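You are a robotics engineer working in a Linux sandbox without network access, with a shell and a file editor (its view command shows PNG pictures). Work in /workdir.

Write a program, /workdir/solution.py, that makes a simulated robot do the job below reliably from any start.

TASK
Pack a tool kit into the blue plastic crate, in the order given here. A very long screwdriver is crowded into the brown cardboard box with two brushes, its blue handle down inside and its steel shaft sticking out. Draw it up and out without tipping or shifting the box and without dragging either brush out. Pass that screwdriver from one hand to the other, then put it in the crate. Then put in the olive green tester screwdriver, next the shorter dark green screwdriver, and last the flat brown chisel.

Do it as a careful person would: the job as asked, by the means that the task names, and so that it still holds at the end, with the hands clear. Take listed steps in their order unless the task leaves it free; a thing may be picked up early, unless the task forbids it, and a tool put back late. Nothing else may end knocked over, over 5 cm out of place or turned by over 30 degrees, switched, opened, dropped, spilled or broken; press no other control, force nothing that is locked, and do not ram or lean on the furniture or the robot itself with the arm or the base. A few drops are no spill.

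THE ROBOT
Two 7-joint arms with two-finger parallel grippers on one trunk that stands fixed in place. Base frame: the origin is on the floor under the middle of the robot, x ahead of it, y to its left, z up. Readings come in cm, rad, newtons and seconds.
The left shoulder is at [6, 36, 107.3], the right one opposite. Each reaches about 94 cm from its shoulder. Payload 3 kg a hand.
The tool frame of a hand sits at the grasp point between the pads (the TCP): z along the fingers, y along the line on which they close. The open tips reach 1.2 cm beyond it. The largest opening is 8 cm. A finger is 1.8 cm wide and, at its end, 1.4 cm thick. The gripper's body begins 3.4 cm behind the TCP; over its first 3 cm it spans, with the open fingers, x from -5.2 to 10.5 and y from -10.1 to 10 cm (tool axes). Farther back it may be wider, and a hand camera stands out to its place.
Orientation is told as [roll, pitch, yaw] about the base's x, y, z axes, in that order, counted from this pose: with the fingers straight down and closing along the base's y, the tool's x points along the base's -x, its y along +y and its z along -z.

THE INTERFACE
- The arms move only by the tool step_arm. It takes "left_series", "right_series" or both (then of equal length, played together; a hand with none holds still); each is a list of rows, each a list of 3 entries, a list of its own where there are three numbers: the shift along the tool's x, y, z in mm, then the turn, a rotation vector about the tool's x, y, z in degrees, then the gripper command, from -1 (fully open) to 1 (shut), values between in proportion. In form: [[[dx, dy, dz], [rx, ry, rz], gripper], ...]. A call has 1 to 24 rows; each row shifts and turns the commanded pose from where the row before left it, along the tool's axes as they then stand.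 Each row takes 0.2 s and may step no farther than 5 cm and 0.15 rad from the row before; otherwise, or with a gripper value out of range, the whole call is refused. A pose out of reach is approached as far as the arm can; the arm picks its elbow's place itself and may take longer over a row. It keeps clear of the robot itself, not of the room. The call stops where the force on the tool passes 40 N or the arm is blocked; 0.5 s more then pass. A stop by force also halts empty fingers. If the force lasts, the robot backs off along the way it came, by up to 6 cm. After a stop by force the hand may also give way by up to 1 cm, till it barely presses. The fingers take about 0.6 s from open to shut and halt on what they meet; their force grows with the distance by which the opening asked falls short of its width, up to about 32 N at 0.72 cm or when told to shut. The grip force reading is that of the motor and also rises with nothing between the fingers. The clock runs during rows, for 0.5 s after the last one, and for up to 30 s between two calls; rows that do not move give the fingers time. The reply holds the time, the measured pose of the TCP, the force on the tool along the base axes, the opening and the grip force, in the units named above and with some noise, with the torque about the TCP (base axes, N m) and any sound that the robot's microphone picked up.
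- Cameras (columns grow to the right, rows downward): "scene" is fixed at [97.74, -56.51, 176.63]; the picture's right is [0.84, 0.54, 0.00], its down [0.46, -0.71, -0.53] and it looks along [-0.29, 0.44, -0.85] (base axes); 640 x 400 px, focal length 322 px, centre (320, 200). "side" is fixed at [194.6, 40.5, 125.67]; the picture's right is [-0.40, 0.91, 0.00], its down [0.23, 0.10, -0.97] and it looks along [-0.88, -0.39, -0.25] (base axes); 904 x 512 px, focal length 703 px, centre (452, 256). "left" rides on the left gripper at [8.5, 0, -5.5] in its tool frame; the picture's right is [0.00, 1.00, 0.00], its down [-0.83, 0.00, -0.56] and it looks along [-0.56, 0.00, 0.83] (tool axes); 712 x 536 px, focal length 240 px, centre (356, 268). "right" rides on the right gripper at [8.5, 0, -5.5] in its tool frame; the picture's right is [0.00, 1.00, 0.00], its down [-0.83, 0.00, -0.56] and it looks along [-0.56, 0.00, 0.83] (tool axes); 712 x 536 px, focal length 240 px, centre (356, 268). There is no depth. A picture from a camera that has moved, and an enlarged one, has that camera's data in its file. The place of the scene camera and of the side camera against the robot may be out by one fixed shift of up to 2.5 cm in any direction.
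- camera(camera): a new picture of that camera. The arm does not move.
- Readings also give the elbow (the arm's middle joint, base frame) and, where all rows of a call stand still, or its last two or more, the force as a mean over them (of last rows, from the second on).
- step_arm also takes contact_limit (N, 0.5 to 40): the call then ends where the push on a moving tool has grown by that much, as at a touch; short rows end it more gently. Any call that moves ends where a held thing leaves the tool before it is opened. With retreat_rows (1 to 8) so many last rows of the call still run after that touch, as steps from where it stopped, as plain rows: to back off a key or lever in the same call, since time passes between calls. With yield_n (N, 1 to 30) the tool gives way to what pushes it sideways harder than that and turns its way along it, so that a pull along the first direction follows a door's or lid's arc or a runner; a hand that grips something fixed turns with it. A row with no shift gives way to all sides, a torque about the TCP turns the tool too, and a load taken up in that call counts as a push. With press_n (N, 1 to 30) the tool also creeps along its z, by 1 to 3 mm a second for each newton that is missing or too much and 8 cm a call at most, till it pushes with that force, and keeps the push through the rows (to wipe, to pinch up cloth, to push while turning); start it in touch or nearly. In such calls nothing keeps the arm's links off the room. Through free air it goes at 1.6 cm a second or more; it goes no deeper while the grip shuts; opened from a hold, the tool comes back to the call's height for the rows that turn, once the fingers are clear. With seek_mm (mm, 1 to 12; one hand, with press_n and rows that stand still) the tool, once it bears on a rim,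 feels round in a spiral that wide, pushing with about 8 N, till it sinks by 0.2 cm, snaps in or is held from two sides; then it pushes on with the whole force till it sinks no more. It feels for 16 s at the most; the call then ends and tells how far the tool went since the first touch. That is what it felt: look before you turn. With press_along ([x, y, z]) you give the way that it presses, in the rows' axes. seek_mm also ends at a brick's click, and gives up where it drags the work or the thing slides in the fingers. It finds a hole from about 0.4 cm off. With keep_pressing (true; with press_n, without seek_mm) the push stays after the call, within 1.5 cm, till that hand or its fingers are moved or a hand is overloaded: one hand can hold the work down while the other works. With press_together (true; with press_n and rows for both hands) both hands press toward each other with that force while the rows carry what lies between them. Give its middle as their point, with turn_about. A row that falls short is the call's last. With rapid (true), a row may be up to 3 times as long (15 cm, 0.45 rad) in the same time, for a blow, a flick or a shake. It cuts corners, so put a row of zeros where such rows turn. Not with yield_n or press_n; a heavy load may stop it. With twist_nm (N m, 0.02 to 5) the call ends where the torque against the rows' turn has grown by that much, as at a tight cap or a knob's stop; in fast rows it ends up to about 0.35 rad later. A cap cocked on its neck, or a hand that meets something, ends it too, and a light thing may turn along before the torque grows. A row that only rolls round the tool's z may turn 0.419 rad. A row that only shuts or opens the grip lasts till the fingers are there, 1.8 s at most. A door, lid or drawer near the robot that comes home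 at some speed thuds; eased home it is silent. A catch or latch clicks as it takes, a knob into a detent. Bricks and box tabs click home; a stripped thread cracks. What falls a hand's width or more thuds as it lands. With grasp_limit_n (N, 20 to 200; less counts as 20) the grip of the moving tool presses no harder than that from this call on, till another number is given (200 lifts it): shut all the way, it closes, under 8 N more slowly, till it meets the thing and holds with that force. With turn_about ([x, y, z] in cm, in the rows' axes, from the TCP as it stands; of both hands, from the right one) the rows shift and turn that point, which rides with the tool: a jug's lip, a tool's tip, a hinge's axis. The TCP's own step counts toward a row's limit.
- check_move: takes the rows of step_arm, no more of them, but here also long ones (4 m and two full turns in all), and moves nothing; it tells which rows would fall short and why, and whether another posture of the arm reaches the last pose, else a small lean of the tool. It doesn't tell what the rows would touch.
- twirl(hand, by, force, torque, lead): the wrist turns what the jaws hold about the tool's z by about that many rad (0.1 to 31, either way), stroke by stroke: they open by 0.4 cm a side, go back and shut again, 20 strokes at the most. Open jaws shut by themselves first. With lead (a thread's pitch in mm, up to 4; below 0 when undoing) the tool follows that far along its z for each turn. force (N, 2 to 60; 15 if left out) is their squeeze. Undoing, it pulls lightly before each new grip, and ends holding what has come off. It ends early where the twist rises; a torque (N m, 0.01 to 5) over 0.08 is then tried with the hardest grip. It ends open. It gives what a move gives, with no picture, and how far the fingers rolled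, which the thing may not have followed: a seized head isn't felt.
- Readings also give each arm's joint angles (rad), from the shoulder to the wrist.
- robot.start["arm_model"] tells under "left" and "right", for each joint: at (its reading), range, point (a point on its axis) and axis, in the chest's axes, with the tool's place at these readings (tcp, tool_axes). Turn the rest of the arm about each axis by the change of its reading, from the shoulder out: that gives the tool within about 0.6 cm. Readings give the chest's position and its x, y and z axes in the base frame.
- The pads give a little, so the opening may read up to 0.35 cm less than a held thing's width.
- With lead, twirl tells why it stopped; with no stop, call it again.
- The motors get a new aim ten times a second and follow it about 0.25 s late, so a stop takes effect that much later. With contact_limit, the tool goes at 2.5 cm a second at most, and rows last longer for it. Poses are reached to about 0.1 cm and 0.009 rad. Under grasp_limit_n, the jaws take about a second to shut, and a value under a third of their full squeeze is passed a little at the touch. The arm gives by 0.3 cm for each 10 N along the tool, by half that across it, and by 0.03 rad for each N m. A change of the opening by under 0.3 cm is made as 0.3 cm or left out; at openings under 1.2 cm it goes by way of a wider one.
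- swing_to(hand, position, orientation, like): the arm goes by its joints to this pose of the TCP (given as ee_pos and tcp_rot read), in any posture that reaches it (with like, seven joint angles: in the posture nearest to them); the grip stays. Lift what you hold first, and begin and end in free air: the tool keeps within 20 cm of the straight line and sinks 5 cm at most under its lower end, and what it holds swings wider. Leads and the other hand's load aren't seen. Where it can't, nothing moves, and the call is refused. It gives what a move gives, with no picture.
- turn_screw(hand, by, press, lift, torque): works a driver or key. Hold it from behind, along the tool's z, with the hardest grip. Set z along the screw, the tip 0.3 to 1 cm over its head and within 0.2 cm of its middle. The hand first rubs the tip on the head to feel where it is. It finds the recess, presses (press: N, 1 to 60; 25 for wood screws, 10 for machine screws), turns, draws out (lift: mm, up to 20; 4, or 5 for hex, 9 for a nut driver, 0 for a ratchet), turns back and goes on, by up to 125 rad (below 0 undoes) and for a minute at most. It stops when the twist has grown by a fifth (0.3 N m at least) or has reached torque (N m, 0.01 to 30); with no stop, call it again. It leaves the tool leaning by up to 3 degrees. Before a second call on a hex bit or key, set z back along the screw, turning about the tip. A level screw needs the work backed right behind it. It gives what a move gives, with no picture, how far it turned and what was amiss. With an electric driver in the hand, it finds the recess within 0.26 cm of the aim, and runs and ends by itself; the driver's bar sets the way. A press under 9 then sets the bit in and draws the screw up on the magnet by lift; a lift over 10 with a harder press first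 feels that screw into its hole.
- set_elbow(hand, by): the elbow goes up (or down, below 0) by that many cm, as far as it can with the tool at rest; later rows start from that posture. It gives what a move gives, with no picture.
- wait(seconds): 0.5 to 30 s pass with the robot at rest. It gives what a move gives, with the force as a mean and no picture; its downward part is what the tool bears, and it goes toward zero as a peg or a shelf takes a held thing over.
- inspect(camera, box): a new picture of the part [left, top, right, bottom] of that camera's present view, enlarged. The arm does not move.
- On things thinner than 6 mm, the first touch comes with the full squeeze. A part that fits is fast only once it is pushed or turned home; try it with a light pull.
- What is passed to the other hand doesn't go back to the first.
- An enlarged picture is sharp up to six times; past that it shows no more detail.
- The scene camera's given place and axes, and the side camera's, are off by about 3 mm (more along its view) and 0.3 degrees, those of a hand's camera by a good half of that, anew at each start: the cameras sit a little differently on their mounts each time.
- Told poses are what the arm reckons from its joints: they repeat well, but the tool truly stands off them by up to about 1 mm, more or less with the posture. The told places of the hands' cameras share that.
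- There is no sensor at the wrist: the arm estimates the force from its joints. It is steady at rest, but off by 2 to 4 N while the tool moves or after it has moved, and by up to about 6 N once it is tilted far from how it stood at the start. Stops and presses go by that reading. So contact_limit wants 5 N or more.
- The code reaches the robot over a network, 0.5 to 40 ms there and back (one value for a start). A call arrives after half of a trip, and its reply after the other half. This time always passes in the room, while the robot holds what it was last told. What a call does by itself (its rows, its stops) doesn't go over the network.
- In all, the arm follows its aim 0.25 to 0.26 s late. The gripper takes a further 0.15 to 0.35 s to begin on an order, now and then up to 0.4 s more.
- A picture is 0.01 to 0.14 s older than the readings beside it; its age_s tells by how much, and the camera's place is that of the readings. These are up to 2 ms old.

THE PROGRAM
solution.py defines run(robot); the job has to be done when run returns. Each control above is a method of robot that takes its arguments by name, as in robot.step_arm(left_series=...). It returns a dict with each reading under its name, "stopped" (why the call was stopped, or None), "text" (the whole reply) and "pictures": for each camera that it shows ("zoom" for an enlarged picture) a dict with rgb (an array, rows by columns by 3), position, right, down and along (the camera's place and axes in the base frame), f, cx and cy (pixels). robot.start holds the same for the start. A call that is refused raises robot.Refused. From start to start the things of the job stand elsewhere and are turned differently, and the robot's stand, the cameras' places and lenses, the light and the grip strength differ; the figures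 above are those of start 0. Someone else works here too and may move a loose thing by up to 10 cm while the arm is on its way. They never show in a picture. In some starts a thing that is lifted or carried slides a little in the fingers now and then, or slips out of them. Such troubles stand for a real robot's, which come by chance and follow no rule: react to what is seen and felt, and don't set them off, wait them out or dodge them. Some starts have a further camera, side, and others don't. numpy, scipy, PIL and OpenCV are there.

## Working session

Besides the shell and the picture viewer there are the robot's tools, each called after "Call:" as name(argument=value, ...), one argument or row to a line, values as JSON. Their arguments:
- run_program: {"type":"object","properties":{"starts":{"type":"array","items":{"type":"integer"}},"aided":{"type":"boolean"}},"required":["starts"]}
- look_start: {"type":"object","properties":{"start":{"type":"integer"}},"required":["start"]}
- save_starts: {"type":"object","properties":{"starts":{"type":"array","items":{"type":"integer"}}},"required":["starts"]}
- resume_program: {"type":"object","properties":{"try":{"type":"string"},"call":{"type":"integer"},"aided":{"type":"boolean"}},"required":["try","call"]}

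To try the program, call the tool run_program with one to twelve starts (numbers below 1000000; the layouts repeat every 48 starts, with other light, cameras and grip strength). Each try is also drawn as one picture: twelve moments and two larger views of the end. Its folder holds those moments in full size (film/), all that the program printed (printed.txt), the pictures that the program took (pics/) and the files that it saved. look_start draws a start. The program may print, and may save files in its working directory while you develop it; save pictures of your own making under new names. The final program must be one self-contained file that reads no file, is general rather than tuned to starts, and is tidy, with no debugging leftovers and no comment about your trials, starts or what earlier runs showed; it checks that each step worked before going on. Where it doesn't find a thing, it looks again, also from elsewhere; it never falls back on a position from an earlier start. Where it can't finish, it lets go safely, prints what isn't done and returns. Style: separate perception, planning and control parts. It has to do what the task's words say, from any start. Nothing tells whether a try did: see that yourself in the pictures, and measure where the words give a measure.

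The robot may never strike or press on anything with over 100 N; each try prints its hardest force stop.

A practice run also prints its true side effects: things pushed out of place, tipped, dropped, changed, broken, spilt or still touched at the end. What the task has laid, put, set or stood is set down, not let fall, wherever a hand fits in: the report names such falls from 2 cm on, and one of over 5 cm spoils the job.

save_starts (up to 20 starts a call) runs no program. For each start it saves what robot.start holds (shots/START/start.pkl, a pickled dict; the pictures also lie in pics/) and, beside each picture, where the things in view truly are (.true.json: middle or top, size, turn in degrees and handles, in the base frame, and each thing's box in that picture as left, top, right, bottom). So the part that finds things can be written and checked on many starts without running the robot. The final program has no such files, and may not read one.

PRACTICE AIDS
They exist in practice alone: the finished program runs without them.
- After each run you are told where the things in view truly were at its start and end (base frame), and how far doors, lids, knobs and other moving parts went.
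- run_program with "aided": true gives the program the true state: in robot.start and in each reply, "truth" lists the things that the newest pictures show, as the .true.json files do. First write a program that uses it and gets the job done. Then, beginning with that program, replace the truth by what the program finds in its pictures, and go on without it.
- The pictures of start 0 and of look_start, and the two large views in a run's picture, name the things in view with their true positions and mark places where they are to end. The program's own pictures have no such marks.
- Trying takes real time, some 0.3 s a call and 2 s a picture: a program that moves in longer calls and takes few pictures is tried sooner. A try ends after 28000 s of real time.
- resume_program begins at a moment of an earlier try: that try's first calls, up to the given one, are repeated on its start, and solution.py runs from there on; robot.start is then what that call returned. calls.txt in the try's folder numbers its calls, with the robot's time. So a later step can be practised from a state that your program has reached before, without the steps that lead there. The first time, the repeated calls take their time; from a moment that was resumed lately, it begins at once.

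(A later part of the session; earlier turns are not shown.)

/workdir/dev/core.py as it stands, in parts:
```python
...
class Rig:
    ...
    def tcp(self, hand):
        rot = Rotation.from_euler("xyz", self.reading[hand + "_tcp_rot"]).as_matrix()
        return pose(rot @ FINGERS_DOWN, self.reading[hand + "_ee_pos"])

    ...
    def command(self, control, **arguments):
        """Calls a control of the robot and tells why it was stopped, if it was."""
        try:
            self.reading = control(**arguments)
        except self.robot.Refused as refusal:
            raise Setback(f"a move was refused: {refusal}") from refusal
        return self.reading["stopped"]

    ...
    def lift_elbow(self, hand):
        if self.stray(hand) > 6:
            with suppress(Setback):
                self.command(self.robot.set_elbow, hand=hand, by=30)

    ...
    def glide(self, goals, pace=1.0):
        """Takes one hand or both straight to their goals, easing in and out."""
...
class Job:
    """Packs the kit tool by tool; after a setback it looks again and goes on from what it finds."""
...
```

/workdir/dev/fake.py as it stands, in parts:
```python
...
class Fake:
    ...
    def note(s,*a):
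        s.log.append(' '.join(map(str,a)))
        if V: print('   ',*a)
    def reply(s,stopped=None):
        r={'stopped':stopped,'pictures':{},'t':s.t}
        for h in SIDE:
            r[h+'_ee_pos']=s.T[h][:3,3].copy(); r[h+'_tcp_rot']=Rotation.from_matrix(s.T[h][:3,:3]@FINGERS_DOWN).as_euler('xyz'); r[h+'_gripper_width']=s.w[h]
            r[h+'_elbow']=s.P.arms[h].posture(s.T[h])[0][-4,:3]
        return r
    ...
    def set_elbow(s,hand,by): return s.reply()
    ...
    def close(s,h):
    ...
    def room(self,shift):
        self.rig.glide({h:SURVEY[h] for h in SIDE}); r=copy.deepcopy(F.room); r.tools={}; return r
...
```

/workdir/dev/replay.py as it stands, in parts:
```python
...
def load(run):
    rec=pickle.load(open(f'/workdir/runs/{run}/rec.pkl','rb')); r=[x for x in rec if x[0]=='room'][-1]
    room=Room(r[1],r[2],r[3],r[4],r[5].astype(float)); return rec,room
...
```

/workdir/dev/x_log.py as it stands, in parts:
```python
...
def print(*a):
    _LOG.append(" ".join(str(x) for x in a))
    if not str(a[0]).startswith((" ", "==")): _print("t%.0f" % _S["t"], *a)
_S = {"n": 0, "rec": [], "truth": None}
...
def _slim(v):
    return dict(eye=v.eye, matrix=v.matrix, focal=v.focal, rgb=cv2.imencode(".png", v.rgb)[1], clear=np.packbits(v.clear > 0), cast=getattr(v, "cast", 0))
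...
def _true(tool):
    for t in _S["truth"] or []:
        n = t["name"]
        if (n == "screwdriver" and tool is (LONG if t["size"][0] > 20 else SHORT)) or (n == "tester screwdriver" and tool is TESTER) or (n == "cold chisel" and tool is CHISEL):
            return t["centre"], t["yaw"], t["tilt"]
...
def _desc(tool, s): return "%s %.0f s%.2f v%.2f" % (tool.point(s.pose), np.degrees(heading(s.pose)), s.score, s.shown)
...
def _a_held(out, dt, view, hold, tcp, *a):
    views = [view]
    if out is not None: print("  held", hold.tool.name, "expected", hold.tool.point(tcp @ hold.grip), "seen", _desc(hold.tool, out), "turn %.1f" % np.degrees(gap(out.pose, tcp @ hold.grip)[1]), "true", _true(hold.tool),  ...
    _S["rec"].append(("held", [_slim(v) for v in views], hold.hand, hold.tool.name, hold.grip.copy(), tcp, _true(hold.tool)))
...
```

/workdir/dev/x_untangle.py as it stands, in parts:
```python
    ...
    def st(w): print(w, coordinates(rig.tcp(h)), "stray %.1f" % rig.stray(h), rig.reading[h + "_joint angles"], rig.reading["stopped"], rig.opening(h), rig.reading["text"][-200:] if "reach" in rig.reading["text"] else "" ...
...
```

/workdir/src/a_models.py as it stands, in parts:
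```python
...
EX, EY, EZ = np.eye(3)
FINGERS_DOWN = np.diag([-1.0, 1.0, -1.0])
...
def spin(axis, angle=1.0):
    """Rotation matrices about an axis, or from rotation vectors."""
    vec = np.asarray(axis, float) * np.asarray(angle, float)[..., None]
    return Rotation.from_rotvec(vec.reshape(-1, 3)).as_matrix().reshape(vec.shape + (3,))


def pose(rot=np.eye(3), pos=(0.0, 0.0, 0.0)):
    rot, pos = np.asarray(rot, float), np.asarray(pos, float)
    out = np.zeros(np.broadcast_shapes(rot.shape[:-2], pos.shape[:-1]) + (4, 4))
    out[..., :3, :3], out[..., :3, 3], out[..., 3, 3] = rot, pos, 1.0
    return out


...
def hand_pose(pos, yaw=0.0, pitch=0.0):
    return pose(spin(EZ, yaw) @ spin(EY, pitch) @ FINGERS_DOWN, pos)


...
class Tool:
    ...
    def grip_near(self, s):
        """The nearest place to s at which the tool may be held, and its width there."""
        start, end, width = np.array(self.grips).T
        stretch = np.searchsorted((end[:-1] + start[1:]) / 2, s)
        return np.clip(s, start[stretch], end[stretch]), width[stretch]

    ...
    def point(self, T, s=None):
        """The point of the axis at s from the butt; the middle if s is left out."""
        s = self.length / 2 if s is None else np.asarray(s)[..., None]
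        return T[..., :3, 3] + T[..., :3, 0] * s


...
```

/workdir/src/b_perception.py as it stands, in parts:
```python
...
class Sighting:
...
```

```bash
cd /workdir && cat dev/x_log.py dev/fake.py dev/fk.sh dev/build.py dev/ed.py dev/replay.py dev/x_untangle.py
```

```text
import pickle as _pk, time as _tm, functools as _ft, traceback as _tb
np.set_printoptions(precision=2, suppress=True, linewidth=200)
_print = print
_LOG = []
def print(*a):
    _LOG.append(" ".join(str(x) for x in a))
    if not str(a[0]).startswith((" ", "==")): _print("t%.0f" % _S["t"], *a)
_S = {"n": 0, "rec": [], "truth": None}
class _Proxy:
    def __init__(s, r): s._r = r; s.start = r.start; _S["truth"] = r.start.get("truth"); _S["t"] = r.start["t"]
    def __getattr__(s, name):
        f = getattr(s._r, name)
        if name == "Refused": return f
        def call(**kw):
            r = f(**kw); _S["n"] += 1
            if r.get("truth"): _S["truth"] = r["truth"]
            if "t" in r: _S["t"] = r["t"]
            if name == "step_arm":
                for h in SIDE:
                    if h + "_series" in kw:
                        print("    #%d t%.0f %s %dr%s" % (_S["n"], r["t"], h[0], len(kw[h + "_series"]), " c" if "contact_limit" in kw else ""),
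                              r[h + "_ee_pos"], np.round(r[h + "_tcp_rot"], 2), "w", r[h + "_gripper_width"], "F", r[h + "_ft_force"], (r["stopped"] or "")[:110],
                              [l[:200] for l in r["text"].splitlines() if "sound" in l.lower() or "heard" in l.lower() or "out of reach" in l] or "")
                        if "contact_limit" not in kw and hasattr(_S.get("rig"), "arms") and len(kw[h + "_series"]) > 3:
                            T = pose(Rotation.from_euler("xyz", r[h + "_tcp_rot"]).as_matrix() @ FINGERS_DOWN, r[h + "_ee_pos"])
                            _S["rec"].append(("posture", h, T, r[h + "_joint angles"], r[h + "_elbow"]))
            elif name in ("camera", "inspect"): print("    #%d %s" % (_S["n"], name), kw)
            else: print("    #%d %s" % (_S["n"], name), kw, r["stopped"])
            return r
        return call
def _slim(v):
    return dict(eye=v.eye, matrix=v.matrix, focal=v.focal, rgb=cv2.imencode(".png", v.rgb)[1], clear=np.packbits(v.clear > 0), cast=getattr(v, "cast", 0))
_vi = View.__init__
def _vinit(self, picture, cast=0.0): _vi(self, picture, cast); self.cast = cast
View.__init__ = _vinit
def _true(tool):
    for t in _S["truth"] or []:
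        n = t["name"]
        if (n == "screwdriver" and tool is (LONG if t["size"][0] > 20 else SHORT)) or (n == "tester screwdriver" and tool is TESTER) or (n == "cold chisel" and tool is CHISEL):
            return t["centre"], t["yaw"], t["tilt"]
def _wrap(owner, name, after=None):
    f = owner[name] if isinstance(owner, dict) else getattr(owner, name)
    @_ft.wraps(f)
    def g(*a, **k):
        t0 = _tm.process_time()
        if after is None: print("==", name, *[x.name for x in a if isinstance(x, Tool)])
        out = f(*a, **k)
        if after: after(out, _tm.process_time() - t0, *a, **k)
        return out
    if isinstance(owner, dict): owner[name] = g
    else: setattr(owner, name, g)
def _desc(tool, s): return "%s %.0f s%.2f v%.2f" % (tool.point(s.pose), np.degrees(heading(s.pose)), s.score, s.shown)
def _a_sight(out, dt, views, room, tool, centre, span, expected=None):
    print("  sight", tool.name, " | ".join(_desc(tool, s) for s in out[:3]), "true", _true(tool), "%.1fs" % dt)
    _S["rec"].append(("sight", [_slim(v) for v in views], dict(level=room.level, crate=room.crate.copy(), tools={t.name: T.copy() for t, T in room.tools.items()}), tool.name, centre, span, expected, _true(tool)))
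def _a_again(out, dt, view, room, tool, T):
    print("  again", tool.name, " | ".join(_desc(tool, s) for s in out[:3]), "expected", tool.point(T), "true", _true(tool), "%.1fs" % dt)
    _S["rec"].append(("again", [_slim(view)], dict(level=room.level, crate=room.crate.copy(), tools={t.name: T.copy() for t, T in room.tools.items()}), tool.name, T, _true(tool)))
_wrap(globals(), "sight_again", _a_again)
def _a_held(out, dt, view, hold, tcp, *a):
    views = [view]
    if out is not None: print("  held", hold.tool.name, "expected", hold.tool.point(tcp @ hold.grip), "seen", _desc(hold.tool, out), "turn %.1f" % np.degrees(gap(out.pose, tcp @ hold.grip)[1]), "true", _true(hold.tool), "%.1fs" % dt)
    _S["rec"].append(("held", [_slim(v) for v in views], hold.hand, hold.tool.name, hold.grip.copy(), tcp, _true(hold.tool)))
def _a_room(room, dt, *a):
    print("  room level %.2f crate" % room.level, room.crate[:2, 3], "%.1f" % np.degrees(heading(room.crate)), "box", None if room.box is None else (room.box[:2, 3], round(np.degrees(heading(room.box)))), len(room.clutter), "%.0fs" % dt)
    _S["rec"].append(("room", room.level, room.outline, room.crate.copy(), None if room.box is None else room.box.copy(), room.clutter.astype(np.float32)))
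_wrap(globals(), "sight_tool", _a_sight); _wrap(globals(), "sight_held", _a_held); _wrap(globals(), "build_room", _a_room)
for _n in ("fetch", "hand_over", "stow", "lay_nearer", "recover", "finish"): _wrap(Job, _n)
_wrap(Planner, "search", lambda out, dt, s, c, b, what: print("  plan", what, out[0], "cost %.1f %.1fs" % (out[1], dt)))
_wrap(Planner, "route", lambda out, dt, s, hand, *a: print("  route", hand, len(out), "%.1fs" % dt))
def _a_moved(out, dt, job):
    print("  crate moved", out, "%.1fs" % dt, "match %.2f" % _S.get("match", -1), [(t["name"], t.get("centre")) for t in _S["truth"] or [] if t["name"] in ("box", "plastic crate")])
_wrap(Job, "crate_moved", _a_moved); _wrap(globals(), "crate_match", lambda out, dt, *a: _S.update(match=out))
_wrap(Rig, "__init__", lambda out, dt, s, r: _S.update(rig=s))
_run = run
def run(robot):
    try: _run(_Proxy(robot))
    except Exception: print(_tb.format_exc())
    _pk.dump(_S["rec"], open("rec.pkl", "wb"))
    open("log.txt", "w").write("\n".join(_LOG) + "\n")
"""Kinematic stand-in for the robot; perception is stubbed with the truth. usage: fake.py [-v] [-t] layouts"""
import sys,time,pickle,copy,traceback
sys.path.insert(0,'/workdir/dev')
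import core
from t_plan import *
ARGS=sys.argv[1:]; V='-v' in ARGS; TROUBLE='-t' in ARGS
class Fake:
    class Refused(Exception): pass
    def __init__(s,i,seed):
        s.P,s.room=setup(i%48); s.start=pickle.load(open(f'/workdir/shots/{i%48}/start.pkl','rb')); s.rng=np.random.default_rng(seed)
        s.T={h:hand_pose(s.start[h+'_ee_pos']) for h in SIDE}; s.w={h:8. for h in SIDE}; s.T0=dict(s.T)
        s.held={}; s.falls={}; s.log=[]; s.worst={'hand':99,'arm':99,'load':99,'other':99,'reach':99}; s.n=0; s.t=0; s.moved=set(); s.last=0
    def note(s,*a):
        s.log.append(' '.join(map(str,a)))
        if V: print('   ',*a)
    def reply(s,stopped=None):
        r={'stopped':stopped,'pictures':{},'t':s.t}
        for h in SIDE:
            r[h+'_ee_pos']=s.T[h][:3,3].copy(); r[h+'_tcp_rot']=Rotation.from_matrix(s.T[h][:3,:3]@FINGERS_DOWN).as_euler('xyz'); r[h+'_gripper_width']=s.w[h]
            r[h+'_elbow']=s.P.arms[h].posture(s.T[h])[0][-4,:3]
        return r
    def pic(s,c):
        p=dict(s.start['pictures'][c])
        if c in SIDE:
            M=s.T[c]@inverse(s.T0[c]); p['position']=carry(M,np.array([p['position']],float))[0]
            for k in ('right','down','along'): p[k]=M[:3,:3]@p[k]
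        return p
    def camera(s,camera): return dict(s.reply(),pictures={camera:s.pic(camera)})
    def inspect(s,camera,box): return dict(s.reply(),pictures={'zoom':s.pic(camera)})
    def set_elbow(s,hand,by): return s.reply()
    def drop(s,h,why):
        hold=s.held.pop(h); tool=hold.tool
        if any(o.tool is tool for o in s.held.values()): return
        T=s.T[h]@hold.grip; mid=tool.point(T); fl=s.room.floor(mid)
        fall=tool.point(T,tool.balance)[2]-(fl+tool.lying-tool.slope*tool.balance); yaw=heading(T)
        for k in range(200):
            j=(fall>4)*(1+k/10); L=tool.lying_at(mid+s.rng.normal(0,j*1.2,3),yaw+s.rng.normal(0,0.3*j),0); L=tool.lying_at(tool.point(L),heading(L),s.room.floor(tool.point(L)))
            if not j or s.P.clearance(place_balls(L,tool.balls()))>0: break
        s.room.tools[tool]=L; s.falls[tool]=fall
        s.note(why,tool.name,h,'fall %.1f'%fall,'crate' if s.room.in_crate(tool.point(L)) else 'bench')
    def close(s,h):
        cands=[(t,T) for t,T in s.room.tools.items()]+[(o.tool,s.T[o.hand]@o.grip) for o in s.held.values() if o.hand!=h]
        for tool,T in cands:
            G=inverse(s.T[h])@T; a=-dot(G[:3,3],G[:3,0])[0]; p=tool.point(G,a)
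            if 0<a<tool.length and abs(p[1])<s.w[h]/2 and np.hypot(p[0],p[2])<1.6:
                d=unit(G[:3,0]*(1,0,1)); ax=np.cross(G[:3,0],d); R=spin(unit(ax),np.arcsin(np.linalg.norm(ax)))
                G=pose(R,p*(1,0,1))@shifted(G,-p)
                s.held[h]=Hold(h,tool,G); s.room.tools.pop(tool,None); s.w[h]=float(tool.grip_near(a)[1]); s.note('grasp',tool.name,h,'%.1f'%a); return
        s.w[h]=0.; s.note('empty grasp')
    def step_arm(s,left_series=None,right_series=None,contact_limit=None):
        s.n+=1; series={h:r for h,r in (('left',left_series),('right',right_series)) if r}; s.t+=0.5
        for k in range(len(next(iter(series.values())))):
            s.t+=0.2
            for h,rows in series.items():
                assert len(rows)<=24; sh,tu,g=rows[k]; assert np.linalg.norm(sh)<=50 and np.linalg.norm(tu)<=8.59 and -1<=g<=1,(sh,tu,g)
                T=s.T[h]@pose(spin(np.radians(tu)),np.array(sh)/10); want=(1-g)*4
                arm,lim=s.P.arms[h].posture(T); s.worst['reach']=min(s.worst['reach'],lim[0])
                low=T[2,3]-fingertip_depth(T[:3,:3],s.w[h])-s.room.floor(T[:3,3])
                if h in s.held: low=min(low,s.P.headroom(s.held[h].balls(T))+0.3)
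                if low<-0.05 and T[2,3]<s.T[h][2,3]:
                    if not contact_limit: s.note('RAM')
                    return s.reply('contact')
                if lim[0]<-1 : s.note('out of reach'); continue
                s.T[h]=T
                if h in s.held and want>s.w[h]: s.drop(h,'release')
                if h not in s.held:
                    if want==0 and s.w[h]>0: s.close(h)
                    else: s.w[h]=want
                body=place_balls(T,hand_balls(s.w[h]))
                for key,v in (('hand',s.P.clearance(body)),('arm',s.P.clearance(arm)),('load',s.P.clearance(s.held[h].balls(T)) if h in s.held else 99),('other',separation(np.vstack([body,arm]),s.P.arms[OTHER[h]].body(s.T[OTHER[h]],s.w[OTHER[h]])))):
                    s.worst[key]=min(s.worst[key],v)
                if TROUBLE:
                    if h in s.held and len(s.held)==1 and np.linalg.norm(sh)>1 and s.rng.random()<0.003:
                        s.drop(h,'SLIP'); s.w[h]=0.; return s.reply('the held thing left the tool')
                    for tool,L in list(s.room.tools.items()):
                        if tool not in s.moved and h not in s.held and np.linalg.norm(tool.point(L,tool.balance)-T[:3,3])<7:
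                            s.moved.add(tool)
                            if s.rng.random()<0.15 and not s.room.in_crate(tool.point(L)):
                                for _ in range(50):
                                    a=s.rng.uniform(0,6.28); M=shifted(L,s.rng.uniform(4,10)*np.array([np.cos(a),np.sin(a),0])); b=place_balls(M,tool.balls())
                                    if s.P.clearance(b)>0.5 and s.room.inland(b).min()>1 and s.P.tool_clearance(b,tool)>0.5: s.room.tools[tool]=M; s.note('MOVED',tool.name); break
        return s.reply()
def main(i):
    F=Fake(i,i)
    def room(self,shift):
        self.rig.glide({h:SURVEY[h] for h in SIDE}); r=copy.deepcopy(F.room); r.tools={}; return r
    def sight(views,room,tool,centre,span):
        T=F.room.tools.get(tool)
        return [Sighting(T.copy(),0.7,1.)] if T is not None and (np.abs(tool.point(T)-centre)[:2]<span).all() else []
    core.Job.survey_from=room; core.sight_tool=sight
    core.sight_again=lambda v,room,tool,T: sight([v],room,tool,tool.point(T),17)
    core.sight_held=lambda v,hold,tcp: Sighting(tcp@F.held[hold.hand].grip if hold.hand in F.held else tcp,0.7,1.)
    core.seek_crate=lambda v,T,*a,**k:(T.copy(),0.8); core.crate_match=lambda v,T:0.8
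    out=[]; core.print=lambda *a:(out.append(' '.join(a)),V and print(*a))
    t0=time.time()
    try: core.run(F)
    except Exception: out.append('CRASH '+traceback.format_exc()[-600:])
    ok=[t in F.room.tools and F.room.in_crate(t.point(F.room.tools[t])) for t in KIT]
    print('%3d'%i,'ok  ' if all(ok) and max(F.falls.values())<5 else 'FAIL','falls',' '.join('%.1f'%F.falls.get(t,99) for t in KIT),' '.join('%s %.1f'%kv for kv in F.worst.items()),'grasps',sum(l.startswith('grasp') for l in F.log),'t%.0f cpu%.0f'%(F.t,time.time()-t0),
          *['\n      '+l for l in dict.fromkeys(out) if 'is in the crate' not in l and not (TROUBLE and ('left the tool' in l or 'lost what' in l or 'closed to 0' in l))],*['\n      '+l for l in dict.fromkeys(F.log) if l[:3] in('RAM','out') or (l[:4]=='SLIP' and 'crate' in l)],flush=True)
if __name__=='__main__':
    for a in ARGS:
        if a[0]!='-':
            for i in (range(*map(int,a.split(':'))) if ':' in a else [int(a)]): main(i)
#!/bin/bash
# usage: fk.sh from to [flags]
export OMP_NUM_THREADS=1 OPENBLAS_NUM_THREADS=1
python3 /workdir/dev/fake.py $3 $1:$2:2 > /tmp/fa.txt 2>&1 &
python3 /workdir/dev/fake.py $3 $(($1+1)):$2:2 > /tmp/fb.txt 2>&1
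wait; cat /tmp/fa.txt /tmp/fb.txt
import glob,sys
parts=sorted(glob.glob('/workdir/src/*.py'))
src=''.join(open(p).read() for p in parts)
open('/workdir/dev/core.py','w').write(src)
extra=''.join('\n\n'+open('/workdir/dev/'+a).read() for a in sys.argv[1:])
open('/workdir/solution.py','w').write(src+extra)
print(len(src.splitlines()),'lines')
def edit(path, pairs):
    path='/workdir/src/'+path
    s=open(path).read()
    for p in pairs:
        if len(p)==2:
            assert s.count(p[0])==1,(path,p[0],s.count(p[0])); s=s.replace(p[0],p[1])
        else:
            assert s.count(p[0])==1,(path,p[0],s.count(p[0]))
            a=s.index(p[0]); b=s.index(p[1],a) if p[1] else len(s); s=s[:a]+p[2]+s[b:]
    open(path,'w').write(s)
"""helpers to replay rec.pkl perception records"""
import sys,pickle,glob
sys.path.insert(0,'/workdir/dev')
import core
from core import *
np.set_printoptions(precision=2,suppress=True,linewidth=200)
TOOLS={t.name:t for t in KIT}
def mkview(d):
    v=View.__new__(View); v.rgb=cv2.imdecode(d['rgb'],1); v.eye,v.matrix,v.focal=d['eye'],d['matrix'],d['focal']; v.size=v.rgb.shape[1::-1]
    v.log=np.log(cv2.GaussianBlur(v.rgb.astype(np.float32),(0,0),0.7)+12)-d['cast']
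    v.clear=np.unpackbits(d['clear'])[:v.rgb.shape[0]*v.rgb.shape[1]].reshape(v.rgb.shape[:2]).astype(np.float32); return v
def load(run):
    rec=pickle.load(open(f'/workdir/runs/{run}/rec.pkl','rb')); r=[x for x in rec if x[0]=='room'][-1]
    room=Room(r[1],r[2],r[3],r[4],r[5].astype(float)); return rec,room
def setroom(room,d):
    room.relevel(d['level']-room.level); room.crate=d['crate'].copy(); room.tools={TOOLS[k]:T for k,T in d['tools'].items()}
def overlay(view,tool,T,mask=None,col=(255,0,255),im=None):
    if im is None:
        im=view.rgb.copy(); 
        if mask is not None: im[mask<0.5]=im[mask<0.5]//2+40
    for p in view.project(tool_outline(tool)(T,view.eye).points):
        if np.abs(p).max()<3000: cv2.circle(im,(int(p[0]),int(p[1])),1,col,-1)
    return im
def save(ims,cols=2,name='/workdir/dev/m1.png',scale=1):
    ims=[cv2.resize(i,(int(712*scale),int(536*scale)),interpolation=cv2.INTER_AREA) for i in ims]
    while len(ims)%cols: ims.append(ims[0]*0)
    cv2.imwrite(name,np.vstack([np.hstack(ims[k:k+cols]) for k in range(0,len(ims),cols)])[...,::-1])
def run(robot):
    np.set_printoptions(precision=2, suppress=True)
    import copy
    pics = {c: robot.camera(camera=c)["pictures"][c] for c in ("left", "right", "scene")}
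    robot.start["pictures"] = pics
    if "arm_model" not in robot.start: print("no arm model", list(robot.start)); robot.start["arm_model"] = ARM
    rig = Rig(robot); h = "left"
    def st(w): print(w, coordinates(rig.tcp(h)), "stray %.1f" % rig.stray(h), rig.reading[h + "_joint angles"], rig.reading["stopped"], rig.opening(h), rig.reading["text"][-200:] if "reach" in rig.reading["text"] else "")
    rig.asked[h] = 0 if rig.opening(h) < 2 else rig.opening(h)
    st("start"); rig.lift_elbow(h); st("lifted")
    high = rig.tcp(h); high[2, 3] = 113; rig.creep(h, high, np.inf); st("high")
    rig.command(robot.swing_to, hand=h, position=[60, 20, 121], orientation=[0, 0, 0], like=[0.234, 0.138, 0.079, 1.478, -0.01, 1.527, 0.312]); st("home")
ARM = {'left': {'at': [0.23387, 0.13753, 0.07871, 1.47812, -0.01082, 1.52646, 0.31206], 'range': [[-2.86234, 2.86234], [-1.72788, 1.72788], [-2.86234, 2.86234], [0.10472, 3.03687], [-2.86234, 2.86234], [-0.57596, 3.12414], [-3.64774, 2.07694]], 'point': [[6.0, 36.0, 0.0], [6.0, 36.0, 0.0], [10.21, 35.0, 31.3], [17.99, 32.48, 30.17], [54.87, 20.67, 36.71], [54.87, 20.67, 36.71], [63.25, 17.97, 26.01]], 'axis': [[0.0, 0.0, -1.0], [0.2317, 0.9728, 0.0], [-0.1334, 0.0318, -0.9906], [0.3067, 0.9518, -0.0108], [-0.9507, 0.3068, 0.0444], [0.3071, 0.9517, 0.0], [0.0002, -0.0001, 1.0]], 'slides': [False, False, False, False, False, False, False], 'tcp': [63.24, 17.97, 16.01], 'tool_axes': [[-1.0, 0.0001, 0.0002], [0.0001, 1.0, 0.0001], [-0.0002, 0.0001, -1.0]]}, 'right': {'at': [0.01431, -0.37629, 0.07645, 2.14239, 0.02862, 1.3741, 0.07976], 'range': [[-2.86234, 2.86234], [-1.72788, 1.72788], [-2.86234, 2.86234], [0.10472, 3.03687], [-2.86234, 2.86234], [-0.57596, 3.12414], [-3.64774, 2.07694]], 'point': [[6.0, -36.0, 0.0], [6.0, -36.0, 0.0], [-5.61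, -36.17, 29.39], [2.03, -35.43, 32.41], [41.16, -32.06, 33.01], [41.16, -32.06, 33.01], [49.93, -31.35, 22.31]], 'axis': [[0.0, 0.0, 1.0], [-0.0144, 0.9999, 0.0], [-0.3674, -0.0053, 0.9301], [-0.0853, 0.996, -0.0281], [0.9777, 0.0783, -0.1951], [-0.0798, 0.9968, 0.0], [0.0003, 0.0001, -1.0]], 'slides': [False, False, False, False, False, False, False], 'tcp': [49.94, -31.35, 12.31], 'tool_axes': [[-1.0, -0.0002, -0.0003], [-0.0002, 1.0, 0.0001], [0.0003, 0.0001, -1.0]]}}
```

```bash
cd /workdir && python3 - <<'E'
s=open('dev/x_log.py').read()
s=s.replace('''def _a_held(out, dt, view, hold, tcp, *a):
    views = [view]
''','''def _a_held(out, dt, views, hold, tcp, *a):
''')
s=s.replace('''def _a_room(room''','''_ll = Job.last_look
def _last_look(self, hand, tool, T):
    f = globals()["fit_lying"]
    def g(view, mask, room, tool, T):
        out = f(view, mask, room, tool, T)
        print("  last", tool.name, _desc(tool, out), "expected", tool.point(T), "true", _true(tool))
        _S["rec"].append(("last", [_slim(view)], dict(level=room.level, crate=room.crate.copy(), tools={t.name: T.copy() for t, T in room.tools.items()}), tool.name, T, _true(tool)))
        return out
    globals()["fit_lying"] = g
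    try: return _ll(self, hand, tool, T)
    finally: globals()["fit_lying"] = f
Job.last_look = _last_look
def _a_room(room''')
open('dev/x_log.py','w').write(s)
s=open('dev/fake.py').read()
s=s.replace('''    def set_elbow(s,hand,by): return s.reply()
''','''    def set_elbow(s,hand,by): return s.reply()
    def swing_to(s,hand,position,orientation,like=None):
        s.T[hand]=pose(Rotation.from_euler('xyz',orientation).as_matrix()@FINGERS_DOWN,position); return s.reply()
''')
s=s.replace("    def close(s,h):","    def close(s,h,want=0.):")
s=s.replace('''np.hypot(p[0],p[2])<1.6:
''','''np.hypot(p[0],p[2])<1.6 and want<tool.grip_near(a)[1]:
''')
s=s.replace("s.w[h]=0.; s.note('empty grasp')","s.w[h]=want\n        if want==0: s.note('empty grasp')")
s=s.replace("if want==0 and s.w[h]>0: s.close(h)","if want<s.w[h]-1e-6 and want<2.5: s.close(h,want)")
s=s.replace('''    core.sight_held=''','''    def lying(view,mask,room,tool,T):
        L=F.room.tools.get(tool)
        there=L is not None and np.linalg.norm(tool.point(L)-tool.point(T))<1.5
        return Sighting(L.copy() if there else T,0.7*there,1.)
    core.fit_lying=lying
    core.sight_held=''')
open('dev/fake.py','w').write(s)
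E
python3 dev/build.py x_log.py && (time timeout 500 dev/fk.sh 0 8) 2>&1 | tail -30
```

```text
1990 lines
  0 ok   falls 0.7 0.5 1.0 1.0 hand 1.4 arm 0.9 load 1.5 other 5.5 reach 1.9 grasps 7 t291 cpu26
  2 ok   falls 0.8 0.3 0.2 1.4 hand 0.9 arm 0.7 load 1.5 other 2.2 reach 1.3 grasps 6 t266 cpu18
  4 ok   falls 0.4 0.3 0.0 0.6 hand 1.8 arm 2.1 load 1.2 other 2.9 reach 1.9 grasps 5 t220 cpu12
  6 ok   falls 0.3 0.2 0.2 0.2 hand 0.8 arm 2.0 load 1.3 other 4.6 reach 1.1 grasps 6 t235 cpu21
  1 ok   falls 0.4 0.2 0.2 0.6 hand 2.1 arm 2.6 load 2.3 other 2.2 reach 0.9 grasps 6 t240 cpu22
  3 ok   falls 0.7 1.4 2.1 1.8 hand 0.3 arm 0.5 load 0.5 other 4.6 reach 1.5 grasps 8 t312 cpu32
  5 ok   falls 0.6 0.2 1.5 1.8 hand 0.7 arm 0.3 load 1.1 other 4.4 reach 1.1 grasps 7 t271 cpu31
  7 ok   falls 0.3 0.2 0.4 1.0 hand 1.6 arm 1.4 load 2.1 other 2.8 reach 1.9 grasps 6 t233 cpu15

real	1m42.606s
user	2m57.116s
sys	0m1.150s
```

```bash
cd /workdir && ls runs/019_start84 && cat runs/019_start84/printed.txt | cut -c1-500 && tail -8 runs/019_start84/calls.txt | cut -c1-400; sed -n 60,140p runs/017_start84/log.txt | cut -c1-200
```

```text
calls.txt
film
film.png
pics
printed.txt
solution.py
start [47.92 19.81 92.41 -0.28  0.06  1.49] stray 47.8 [-1.304, 1.721, 1.677, 2.452, -1.417, 1.525, -3.644] None 1.29 045]
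right_elbow: [4.01, -31.4, 139.6]
left joints allow a turn about the tool's z of: [0.0, -6.283]
chest position: [0.0, 0.01, 107.31]
chest axes: [[1.0, 0.0, 0.0], [0.0, 1.0, 0.0], [0.0, 0.0, 1.0]]
lifted [47.93 19.81 92.4  -0.28  0.06  1.49] stray 47.7 [-1.304, 1.719, 1.676, 2.452, -1.415, 1.524, -3.646] None 1.29 joint angles: [-0.721, -0.386, 0.262, 2.136, 0.276, 1.272, -1.045]
right_elbow: [4.01, -31.4, 139.6]
chest position: [0.0, 0.01, 107.31]
chest axes: [[1.0, 0.0, 0.0], [0.0, 1.0, 0.0], [0.0, 0.0, 1.0]]
high [ 48.01  19.75 112.88  -0.28   0.06   1.49] stray 40.5 [-1.204, 1.431, 2.087, 2.225, -0.955, 1.649, -3.634] None 1.29 
Traceback (most recent call last):
  File "solution.py", line 1507, in command
    self.reading = control(**arguments)
                   ~~~~~~~^^^^^^^^^^^^^
Refused: it found no way there; nothing moved

The above exception was the direct cause of the following exception:

Traceback (most recent call last):
  File "solution.py", line 2004, in run
    rig.command(robot.swing_to, hand=h, position=[60, 20, 121], orientation=[0, 0, 0], like=[0.234, 0.138, 0.079, 1.478, -0.01, 1.527, 0.312]); st("home")
    ~~~~~~~~~~~^^^^^^^^^^^^^^^^^^^^^^^^^^^^^^^^^^^^^^^^^^^^^^^^^^^^^^^^^^^^^^^^^^^^^^^^^^^^^^^^^^^^^^^^^^^^^^^^^^^^^^^^^^^^^^^^^^^^^^^^^^^^^^^
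  File "solution.py", line 1509, in command
    raise Setback(f"a move was refused: {refusal}") from refusal
<run_path>.Setback: a move was refused: it found no way there; nothing moved
75 191.4 s step_arm
76 192.4 s set_elbow
77 195.3 s step_arm
78 195.3 s camera
79 195.3 s camera
80 195.3 s camera
81 196.2 s set_elbow
82 204.9 s step_arm
    #37 t87 l 14r [50.08, 51.96, 120.99] [-0.  -0.2 -0.5] w 6.41 F [-1.2, -1.0, 0.0]  
  route right 1 0.1s
    #38 t90 r 9r [60.43, -36.76, 86.53] [-0.71  0.38 -1.88] w 0.62 F [0.2, -0.3, 0.4]  
  route left 1 0.1s
    #39 t93 l 14r [51.66, 14.24, 107.68] [ 0.34 -0.26 -1.08] w 4.2 F [-1.1, 0.2, 0.9]  
    #40 t96 l 15r [53.18, -23.42, 94.52] [ 0.67 -0.   -1.58] w 4.2 F [-0.2, 0.3, -0.1]  
    #41 set_elbow {'hand': 'left', 'by': 30} None
    #42 inspect {'camera': 'left', 'box': [17, 13, 694, 522]}
  held long screwdriver expected [ 60.02 -27.63  86.02] seen [ 59.87 -27.03  85.82] -89 s0.70 v0.69 turn 1.7 true ([59.9, -27.1, 85.6], -89.0, 77) 0.1s
  route left 1 0.1s
    #43 t99 l 2r [54.27, -22.96, 92.83] [ 0.67 -0.03 -1.56] w 4.2 F [-1.1, -0.5, 0.2]  
    #44 t103 l 18r c [59.81, -23.15, 85.72] [ 0.66 -0.03 -1.56] w 4.2 F [-2.0, 0.3, 1.3]  
    #45 t104 l 1r [59.8, -23.16, 85.71] [ 0.66 -0.03 -1.56] w 0.62 F [-2.3, 0.3, 0.9]  
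    #46 t106 r 1r [60.46, -36.73, 86.55] [-0.71  0.38 -1.87] w 4.12 F [-1.1, 0.3, 1.0]  
    #47 t110 r 22r c [66.39, -41.73, 94.32] [-0.7   0.38 -1.87] w 4.12 F [0.1, 0.6, 0.7]  
== stow
    #48 camera {'camera': 'scene'}
  crate moved False 0.0s match 0.78 [('box', [84.0, -9.0, 82.5])]
  plan lay the long screwdriver in the crate [-3.22  1.48 -0.57  0.02 -0.01 -2.46] cost 1.4 0.3s
  plan look [ 79.11 -33.73 107.43   1.54  -0.93] cost 1.5 0.2s
  route right 2 0.0s
    #49 t116 r 23r [72.83, -37.75, 100.85] [0.72 0.32 0.03] w 4.12 F [-0.5, -0.4, 0.1]  
    #50 t121 r 23r [79.12, -33.72, 107.44] [ 0.01 -0.93  1.53] w 4.12 F [1.1, 1.8, -0.1]  
  route left 3 0.6s
    #51 t123 l 3r [59.79, -23.15, 88.71] [ 0.66 -0.04 -1.56] w 0.62 F [0.1, 0.0, -3.7]  
    #52 t127 l 15r [68.66, 4.04, 103.69] [ 0.38 -0.16 -1.2 ] w 0.62 F [-0.7, -1.3, -3.2]  
    #53 t130 l 16r [78.63, 29.25, 99.85] [ 0.02  0.01 -0.53] w 0.62 F [-0.5, -0.6, -1.4]  
    #54 camera {'camera': 'scene'}
  crate moved False 0.0s match 0.78 [('box', [84.0, -9.0, 82.5]), ('plastic crate', [81.5, 28.0, 83.5])]
    #55 inspect {'camera': 'right', 'box': [246, 179, 455, 336]}
  held long screwdriver expected [82.02 27.25 99.74] seen [82.13 27.19 99.5 ] -31 s0.71 v0.94 turn 0.8 true ([82.0, 27.2, 99.6], -30.0, 40) 0.1s
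    #56 t140 l 24r c [78.53, 29.12, 78.5] [ 0.01  0.01 -0.52] w 0.62 F [0.6, -0.5, -0.4]  
    #57 t142 l 20r c [78.62, 29.15, 77.63] [ 0.01  0.02 -0.52] w 0.62 F [1.6, -0.7, 0.2] stopped in row 10 (left hand): the force on the tool changed by as much as was asked; the commanded pose now l 
    #58 t143 l 2r [78.55, 29.08, 77.7] [ 0.01  0.01 -0.52] w 0.62 F [1.3, 0.0, -1.4]  
    #59 t144 l 1r [78.58, 29.08, 77.78] [ 0.01  0.01 -0.52] w 2.21 F [0.4, -0.1, -0.4]  
    #60 t154 l 24r c [78.53, 28.99, 100.1] [ 0.01  0.01 -0.52] w 2.21 F [0.4, -1.5, -0.7]  
    #61 camera {'camera': 'left'}
  sight long screwdriver  true ([82.1, 27.2, 77.2], -31.0, 23) 0.0s
  again long screwdriver [82.11 27.28 77.24] -30 s0.35 v1.00 expected [82.07 27.05 77.24] true ([82.1, 27.2, 77.2], -31.0, 23) 0.1s
The long screwdriver is in the crate.
== fetch tester screwdriver
  plan take the tester screwdriver [ 2.21  0.24 -0.43  0.01  4.05  2.97  0.78 -0.03  0.17 -3.38] cost 1.3 0.6s
  route right 1 0.1s
    #62 t159 r 21r [50.07, -52.03, 120.98] [-0.  -0.2  0.5] w 4.12 F [1.8, 0.3, 0.2]  
  route left 3 1.1s
    #63 t165 l 20r [62.32, 12.7, 97.75] [ 0.21  0.01 -2.11] w 4.0 F [0.8, -0.5, 0.8]  
    #64 t169 l 20r [46.14, -3.78, 95.62] [0.   0.43 2.6 ] w 4.0 F [0.7, -0.1, -0.7]  
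    #65 t171 l 7r [51.6, 10.05, 86.53] [0.   0.43 2.6 ] w 4.0 F [-0.7, -0.1, 1.5]  
    #66 set_elbow {'hand': 'left', 'by': 30} None
    #67 camera {'camera': 'left'}
  again tester screwdriver [58.5   5.97 75.74] -31 s0.72 v1.00 expected [58.71  5.73 75.74] true ([58.4, 6.0, 75.7], -31.0, 0) 0.0s
    #68 t174 l 2r [52.07, 9.8, 84.8] [0.   0.44 2.61] w 4.0 F [-0.1, -0.4, -0.3]  
    #69 t178 l 17r c [55.36, 7.8, 77.35] [0.   0.43 2.61] w 4.0 F [-0.3, 1.2, 0.3]  
    #70 t180 l 20r c [55.41, 7.81, 76.53] [0.   0.43 2.61] w 4.0 F [-1.0, -0.8, -0.1] stopped in row 9 (left hand): the force on the tool changed by as much as was asked; the commanded pose now li 
    #71 t181 l 2r [55.41, 7.82, 76.64] [0.   0.43 2.61] w 4.0 F [-0.7, -1.2, -0.9]  
    #72 t182 l 1r [55.41, 7.82, 76.63] [0.   0.43 2.61] w 1.29 F [-0.7, -1.2, -1.0]  
    #73 t184 l 7r c [55.38, 7.8, 80.12] [0.   0.43 2.61] w 1.29 F [-0.3, 0.0, -3.5]  
== stow
    #74 camera {'camera': 'scene'}
  crate moved False 0.0s match 0.78 [('box', [84.0, -9.0, 82.5]), ('plastic crate', [81.5, 28.0, 83.5])]
  plan lay the tester screwdriver in the crate [-6.84 -2.12 -2.13 -0.05  0.06 -3.67] cost 1.1 0.3s
  route left 4 2.0s
    #75 t191 l 11r [49.81, 22.78, 83.16] [-0.03  0.29  2.07] w 1.29 F [0.7, -2.2, -0.5]  
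    #76 set_elbow {'hand': 'left', 'by': 30} None
    #77 t195 l 16r [47.91, 19.81, 92.42] [0.04 0.28 1.49] w 1.29 F [-0.1, 1.3, -1.0]  ['left hand out of reach, approached as far as the arm can: row 12 (row 12: joint 2, 7 at its end (1 is at the sho
Setback: the left hand fell short.
== recover
== stow
    #78 camera {'camera': 'scene'}
  crate moved False 0.0s match 0.78 [('box', [84.0, -9.0, 82.5]), ('plastic crate', [81.5, 28.0, 83.5])]
  plan lay the tester screwdriver in the crate [-7.23 -2.25 -2.17 -0.05  0.09 -2.27] cost 0.8 0.3s
  route left 2 0.1s
    #79 t197 l 10r [48.09, 19.77, 92.64] [0.05 0.28 1.5 ] w 1.29 F [-0.7, 0.0, -1.6]  ['left hand out of reach, approached as far as the arm can: row 2 (row 2: joint 2, 7 at its end (1 is at the shoul
Setback: the left hand fell short.
== recover
== stow
    #80 camera {'camera': 'scene'}
  crate moved False 0.0s match 0.78 [('box', [84.0, -9.0, 82.5]), ('plastic crate', [81.5, 28.0, 83.5])]
  plan lay the tester screwdriver in the crate [-7.09 -2.23 -2.17 -0.05  0.08 -1.59] cost 0.8 0.4s
  route left 2 0.1s
    #81 t198 l 6r [49.21, 19.85, 93.6] [0.04 0.27 1.5 ] w 1.29 F [-1.6, -0.4, -0.8]  ['left hand out of reach, approached as far as the arm can: row 2 (row 2: joint 2, 7 at its end (1 is at the should
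```

```bash
cd /workdir && python3 - <<'E'
s=open('dev/x_untangle.py').read()
a=s.index('    rig.command(robot.swing_to'); b=s.index('ARM = ')
s=s[:a]+'''    for k in range(3):
        q = rig.reading[h + "_joint angles"][6]
        by = float(np.clip(-0.785 - q, -1.2, 1.2)) * -1
        try:
            rig.glide({h: rig.tcp(h) @ pose(spin(EZ, by))}); st("rolled %.1f" % by)
        except Setback as e: st(str(e))
        rig.lift_elbow(h); st("lifted")
    try:
        rig.command(robot.swing_to, hand=h, position=[60, 20, 121], orientation=[0, 0, 0], like=[0.234, 0.138, 0.079, 1.478, -0.01, 1.527, 0.312]); st("home")
    except Setback as e: print(e)
'''+s[b:]
s=s.replace(''', rig.reading["text"][-200:] if "reach" in rig.reading["text"] else "")''',')')
open('dev/x_untangle.py','w').write(s)
E
python3 dev/build.py x_untangle.py
```

```text
1990 lines
```

Call:
resume_program(
  try="017_start84",
  call=77,
  aided=true,
)

```text
start 84: the program ran to its end; ended at 219 s after 12 calls; force stops 0; side effects: tester screwdriver is still touched; picture: runs/021_start84/film.png
truly, at the start (base frame, cm): screwdriver middle [76.0, -22.4, 76.0], turned -83.0 degrees; resale crate top [81.5, 28.0, 76.2], turned -178.0 degrees; tester screwdriver middle [58.4, 6.0, 75.7], turned -31.0 degrees; screwdriver middle [53.9, -1.9, 75.8], turned 180.0 degrees; cold chisel middle [52.6, -22.8, 75.5], turned 178.0 degrees; box middle [84.0, -9.0, 82.5], turned 77.0 degrees; hand brush middle [82.8, -14.6, 89.2], turned 77.0 degrees; wire brush middle [79.0, -12.4, 85.9], turned 67.0 degrees
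truly, at the end (base frame, cm): screwdriver middle [82.1, 27.2, 77.2], turned -31.0 degrees; resale crate top [81.5, 28.0, 76.2], turned -178.0 degrees; tester screwdriver middle [46.8, 21.6, 110.1], turned 118.0 degrees; screwdriver middle [53.9, -1.9, 75.8], turned 180.0 degrees; cold chisel middle [52.6, -22.8, 75.5], turned 178.0 degrees; box middle [84.0, -9.0, 82.5], turned 77.0 degrees
start [47.92 19.81 92.41 -0.28  0.06  1.49] stray 47.8 [-1.304, 1.721, 1.677, 2.452, -1.417, 1.525, -3.644] None 1.29
lifted [47.92 19.81 92.4  -0.28  0.06  1.49] stray 47.7 [-1.304, 1.719, 1.676, 2.452, -1.415, 1.524, -3.646] None 1.29
high [ 48.02  19.75 112.92  -0.28   0.06   1.49] stray 40.5 [-1.206, 1.429, 2.087, 2.225, -0.953, 1.649, -3.636] None 1.29
rolled -1.2 [ 48.06  19.77 112.91  -0.28   0.06   2.68] stray 34.5 [-1.339, 1.199, 2.049, 2.246, -0.784, 1.471, -2.566] None 1.29
lifted [ 48.06  19.74 112.95  -0.28   0.06   2.69] stray 4.0 [-2.513, 0.365, 2.812, 2.306, 0.187, 1.162, -3.348] None 1.29
rolled -1.2 [ 48.07  19.74 112.89  -0.28   0.06  -2.39] stray 9.2 [-2.128, 0.452, 2.477, 2.314, 0.009, 1.14, -2.005] None 1.29
lifted [ 48.06  19.75 112.98  -0.28   0.06  -2.39] stray 6.7 [-2.293, 0.405, 2.62, 2.311, 0.094, 1.147, -2.073] None 1.29
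rolled -1.2 [ 48.1   19.74 112.94  -0.28   0.06  -1.2 ] stray 9.0 [-2.14, 0.445, 2.487, 2.311, 0.019, 1.141, -0.817] None 1.29
lifted [ 48.07  19.67 112.91  -0.28   0.06  -1.19] stray 6.3 [-2.316, 0.394, 2.639, 2.307, 0.108, 1.15, -0.881] None 1.29
a move was refused: it found no way there; nothing moved
```

```bash
cd /workdir && cat > /tmp/q.py <<'E'
import pickle,glob,numpy as np
np.set_printoptions(precision=2,suppress=True,linewidth=200)
for f in sorted(glob.glob('runs/017*/rec.pkl')):
    rec=pickle.load(open(f,'rb'))
    for h in ('left','right'):
        q=np.array([r[3] for r in rec if r[0]=='posture' and r[1]==h])
        print(f[5:17],h[0],len(q),q.min(0),q.max(0))
E
dev/py /tmp/q.py
python3 - <<'E'
s=open('/workdir/dev/x_untangle.py').read()
s=s.replace("for k in range(3):","for k in range(1):")
s=s.replace("    try:\n        rig.command(robot.swing_to","    rig.glide({h: hand_pose((62, 20, 121))}); st('glided')\n    try:\n        rig.command(robot.swing_to").replace("position=[60, 20, 121]","position=[62, 20, 121]")
open('/workdir/dev/x_untangle.py','w').write(s)
E
python3 dev/build.py x_untangle.py
```

```text
017_start48/ l 43 [-0.26 -0.5  -0.48  0.81 -1.29  0.26 -3.24] [0.83 1.09 0.42 2.48 0.75 1.69 1.55]
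017_start48/ r 15 [-0.68 -0.38 -0.15  1.08 -0.19  0.72 -1.8 ] [0.1  0.99 0.47 2.14 0.71 1.62 1.34]
017_start50/ l 41 [-0.61 -0.41 -0.26  0.69 -0.42 -0.13 -3.07] [0.81 1.03 0.82 2.46 0.95 1.69 1.74]
017_start50/ r 11 [-0.67 -0.38 -0.03  1.01 -0.15  0.78 -1.42] [0.19 1.02 0.48 2.14 0.95 1.62 0.23]
017_start51/ l 36 [-0.09 -0.39 -1.52  0.94 -0.06 -0.13 -0.86] [2.09 1.25 0.43 2.31 1.94 1.69 2.08]
017_start51/ r 22 [-0.23 -0.38 -0.15  0.77 -0.15  0.81 -1.15] [0.21 0.85 0.27 2.15 0.29 1.88 1.46]
017_start53/ l 37 [-0.72 -0.48 -0.3   0.7  -1.15  0.41 -3.12] [0.97 1.07 0.44 2.46 0.28 1.7  0.46]
017_start53/ r 12 [-0.65 -0.38 -0.13  1.07 -0.35  0.65 -1.73] [0.14 0.92 0.51 2.14 0.54 1.62 0.24]
017_start54/ l 37 [-0.78 -0.45 -0.27  0.95 -1.28  0.41 -3.09] [0.71 0.93 0.64 2.45 0.3  1.69 0.66]
017_start54/ r 23 [-0.83 -0.4  -0.09  0.99 -0.75  0.92 -2.57] [0.23 0.98 1.04 2.14 0.61 1.62 1.44]
017_start66/ l 38 [-0.31 -0.42 -0.45  0.84 -1.3   0.53 -2.7 ] [0.93 1.06 0.78 2.45 0.55 1.7  1.45]
017_start66/ r 10 [-0.67 -0.38  0.03  1.04 -0.02  1.16 -2.  ] [0.14 1.01 0.45 2.14 0.91 1.61 0.24]
017_start68/ l 23 [-0.39 -0.39 -0.29  0.95 -0.13  0.5  -2.16] [0.92 0.94 0.33 2.21 0.47 1.69 0.46]
017_start68/ r 13 [-0.6  -0.38  0.08  1.17 -0.62  0.9  -2.09] [0.37 0.94 0.31 2.14 1.07 1.62 0.25]
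017_start70/ l 35 [-0.14 -0.39 -0.23  0.94 -0.86  0.74 -2.96] [0.61 0.87 0.66 2.38 0.19 1.7  1.38]
017_start70/ r 12 [-0.65 -0.37  0.02  1.18 -0.2   0.59 -1.88] [0.14 0.67 0.43 2.44 0.79 1.69 0.24]
017_start75/ l 54 [-0.53 -0.52 -0.33  0.7  -1.23  0.35 -3.24] [0.89 1.08 0.61 2.5  0.78 1.69 1.92]
017_start75/ r 26 [-0.68 -0.38 -0.11  1.18 -0.5   0.64 -1.84] [0.32 0.92 0.53 2.27 0.8  1.68 1.34]
017_start79/ l 42 [-0.39 -0.39 -0.3   0.68 -0.47  0.49 -3.24] [0.93 1.09 0.45 2.31 0.64 1.68 0.59]
017_start79/ r 21 [-0.59 -0.38 -0.25  0.68 -0.29  0.55 -3.12] [0.47 1.05 0.73 2.18 1.1  1.61 1.68]
017_start84/ l 46 [-1.3  -0.53 -0.24  0.92 -1.58 -0.05 -3.65] [0.64 1.72 1.84 2.61 0.07 1.71 0.48]
017_start84/ r 11 [-0.72 -0.39 -0.15  1.17 -0.01  0.99 -1.8 ] [0.18 0.79 0.51 2.14 0.6  1.64 1.49]
017_start85/ l 26 [-0.1  -0.39 -0.64  0.95 -0.24  0.48 -3.22] [1.02 1.04 0.18 2.15 0.74 1.69 1.44]
017_start85/ r 9 [-0.67 -0.38 -0.06  0.97 -0.01  0.85 -1.75] [0.29 1.04 0.57 2.14 0.86 1.61 1.7 ]
1990 lines
```

Call:
resume_program(
  try="017_start84",
  call=77,
  aided=true,
)

```text
start 84: the program crashed; ended at 215 s after 9 calls; force stops 0; side effects: tester screwdriver is still touched; picture: runs/022_start84/film.png
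truly, at the start (base frame, cm): screwdriver middle [76.0, -22.4, 76.0], turned -83.0 degrees; resale crate top [81.5, 28.0, 76.2], turned -178.0 degrees; tester screwdriver middle [58.4, 6.0, 75.7], turned -31.0 degrees; screwdriver middle [53.9, -1.9, 75.8], turned 180.0 degrees; cold chisel middle [52.6, -22.8, 75.5], turned 178.0 degrees; box middle [84.0, -9.0, 82.5], turned 77.0 degrees; hand brush middle [82.8, -14.6, 89.2], turned 77.0 degrees; wire brush middle [79.0, -12.4, 85.9], turned 67.0 degrees
truly, at the end (base frame, cm): screwdriver middle [82.1, 27.2, 77.2], turned -31.0 degrees; resale crate top [81.5, 28.0, 76.2], turned -178.0 degrees; tester screwdriver middle [54.0, 16.7, 115.1], turned -100.0 degrees; screwdriver middle [53.9, -1.9, 75.8], turned 180.0 degrees; cold chisel middle [52.6, -22.8, 75.5], turned 178.0 degrees; box middle [84.0, -9.0, 82.5], turned 77.0 degrees
start [47.92 19.81 92.41 -0.28  0.06  1.49] stray 47.8 [-1.304, 1.721, 1.677, 2.452, -1.417, 1.525, -3.644] None 1.29
lifted [47.92 19.81 92.4  -0.28  0.06  1.49] stray 47.7 [-1.304, 1.719, 1.676, 2.452, -1.415, 1.524, -3.646] None 1.29
high [ 48.03  19.74 112.92  -0.28   0.06   1.49] stray 40.5 [-1.206, 1.429, 2.087, 2.225, -0.953, 1.649, -3.636] None 1.29
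rolled -1.2 [ 48.08  19.74 112.91  -0.28   0.06   2.69] stray 34.5 [-1.34, 1.199, 2.049, 2.248, -0.785, 1.468, -2.56] None 1.29
lifted [ 48.05  19.7  112.97  -0.28   0.06   2.69] stray 3.8 [-2.52, 0.365, 2.819, 2.307, 0.188, 1.161, -3.348] None 1.29
Traceback (most recent call last):
  File "solution.py", line 2011, in run
    rig.glide({h: hand_pose((62, 20, 121))}); st('glided')
    ~~~~~~~~~^^^^^^^^^^^^^^^^^^^^^^^^^^^^^^^
  File "solution.py", line 1544, in glide
    raise Setback(f"the {hand} hand fell short")
<run_path>.Setback: the left hand fell short
```

```bash
cd /workdir && python3 - <<'E'
s=open('/workdir/dev/x_untangle.py').read()
s=s.replace("np.clip(-0.785 - q, -1.2, 1.2)","np.clip(-0.785 - q, -3, 3)")
s=s.replace("hand_pose((62, 20, 121))}","pose(rig.tcp(h)[:3,:3], (62, 20, 121))}")
open('/workdir/dev/x_untangle.py','w').write(s)
E
python3 dev/build.py x_untangle.py
```

```text
1990 lines
```

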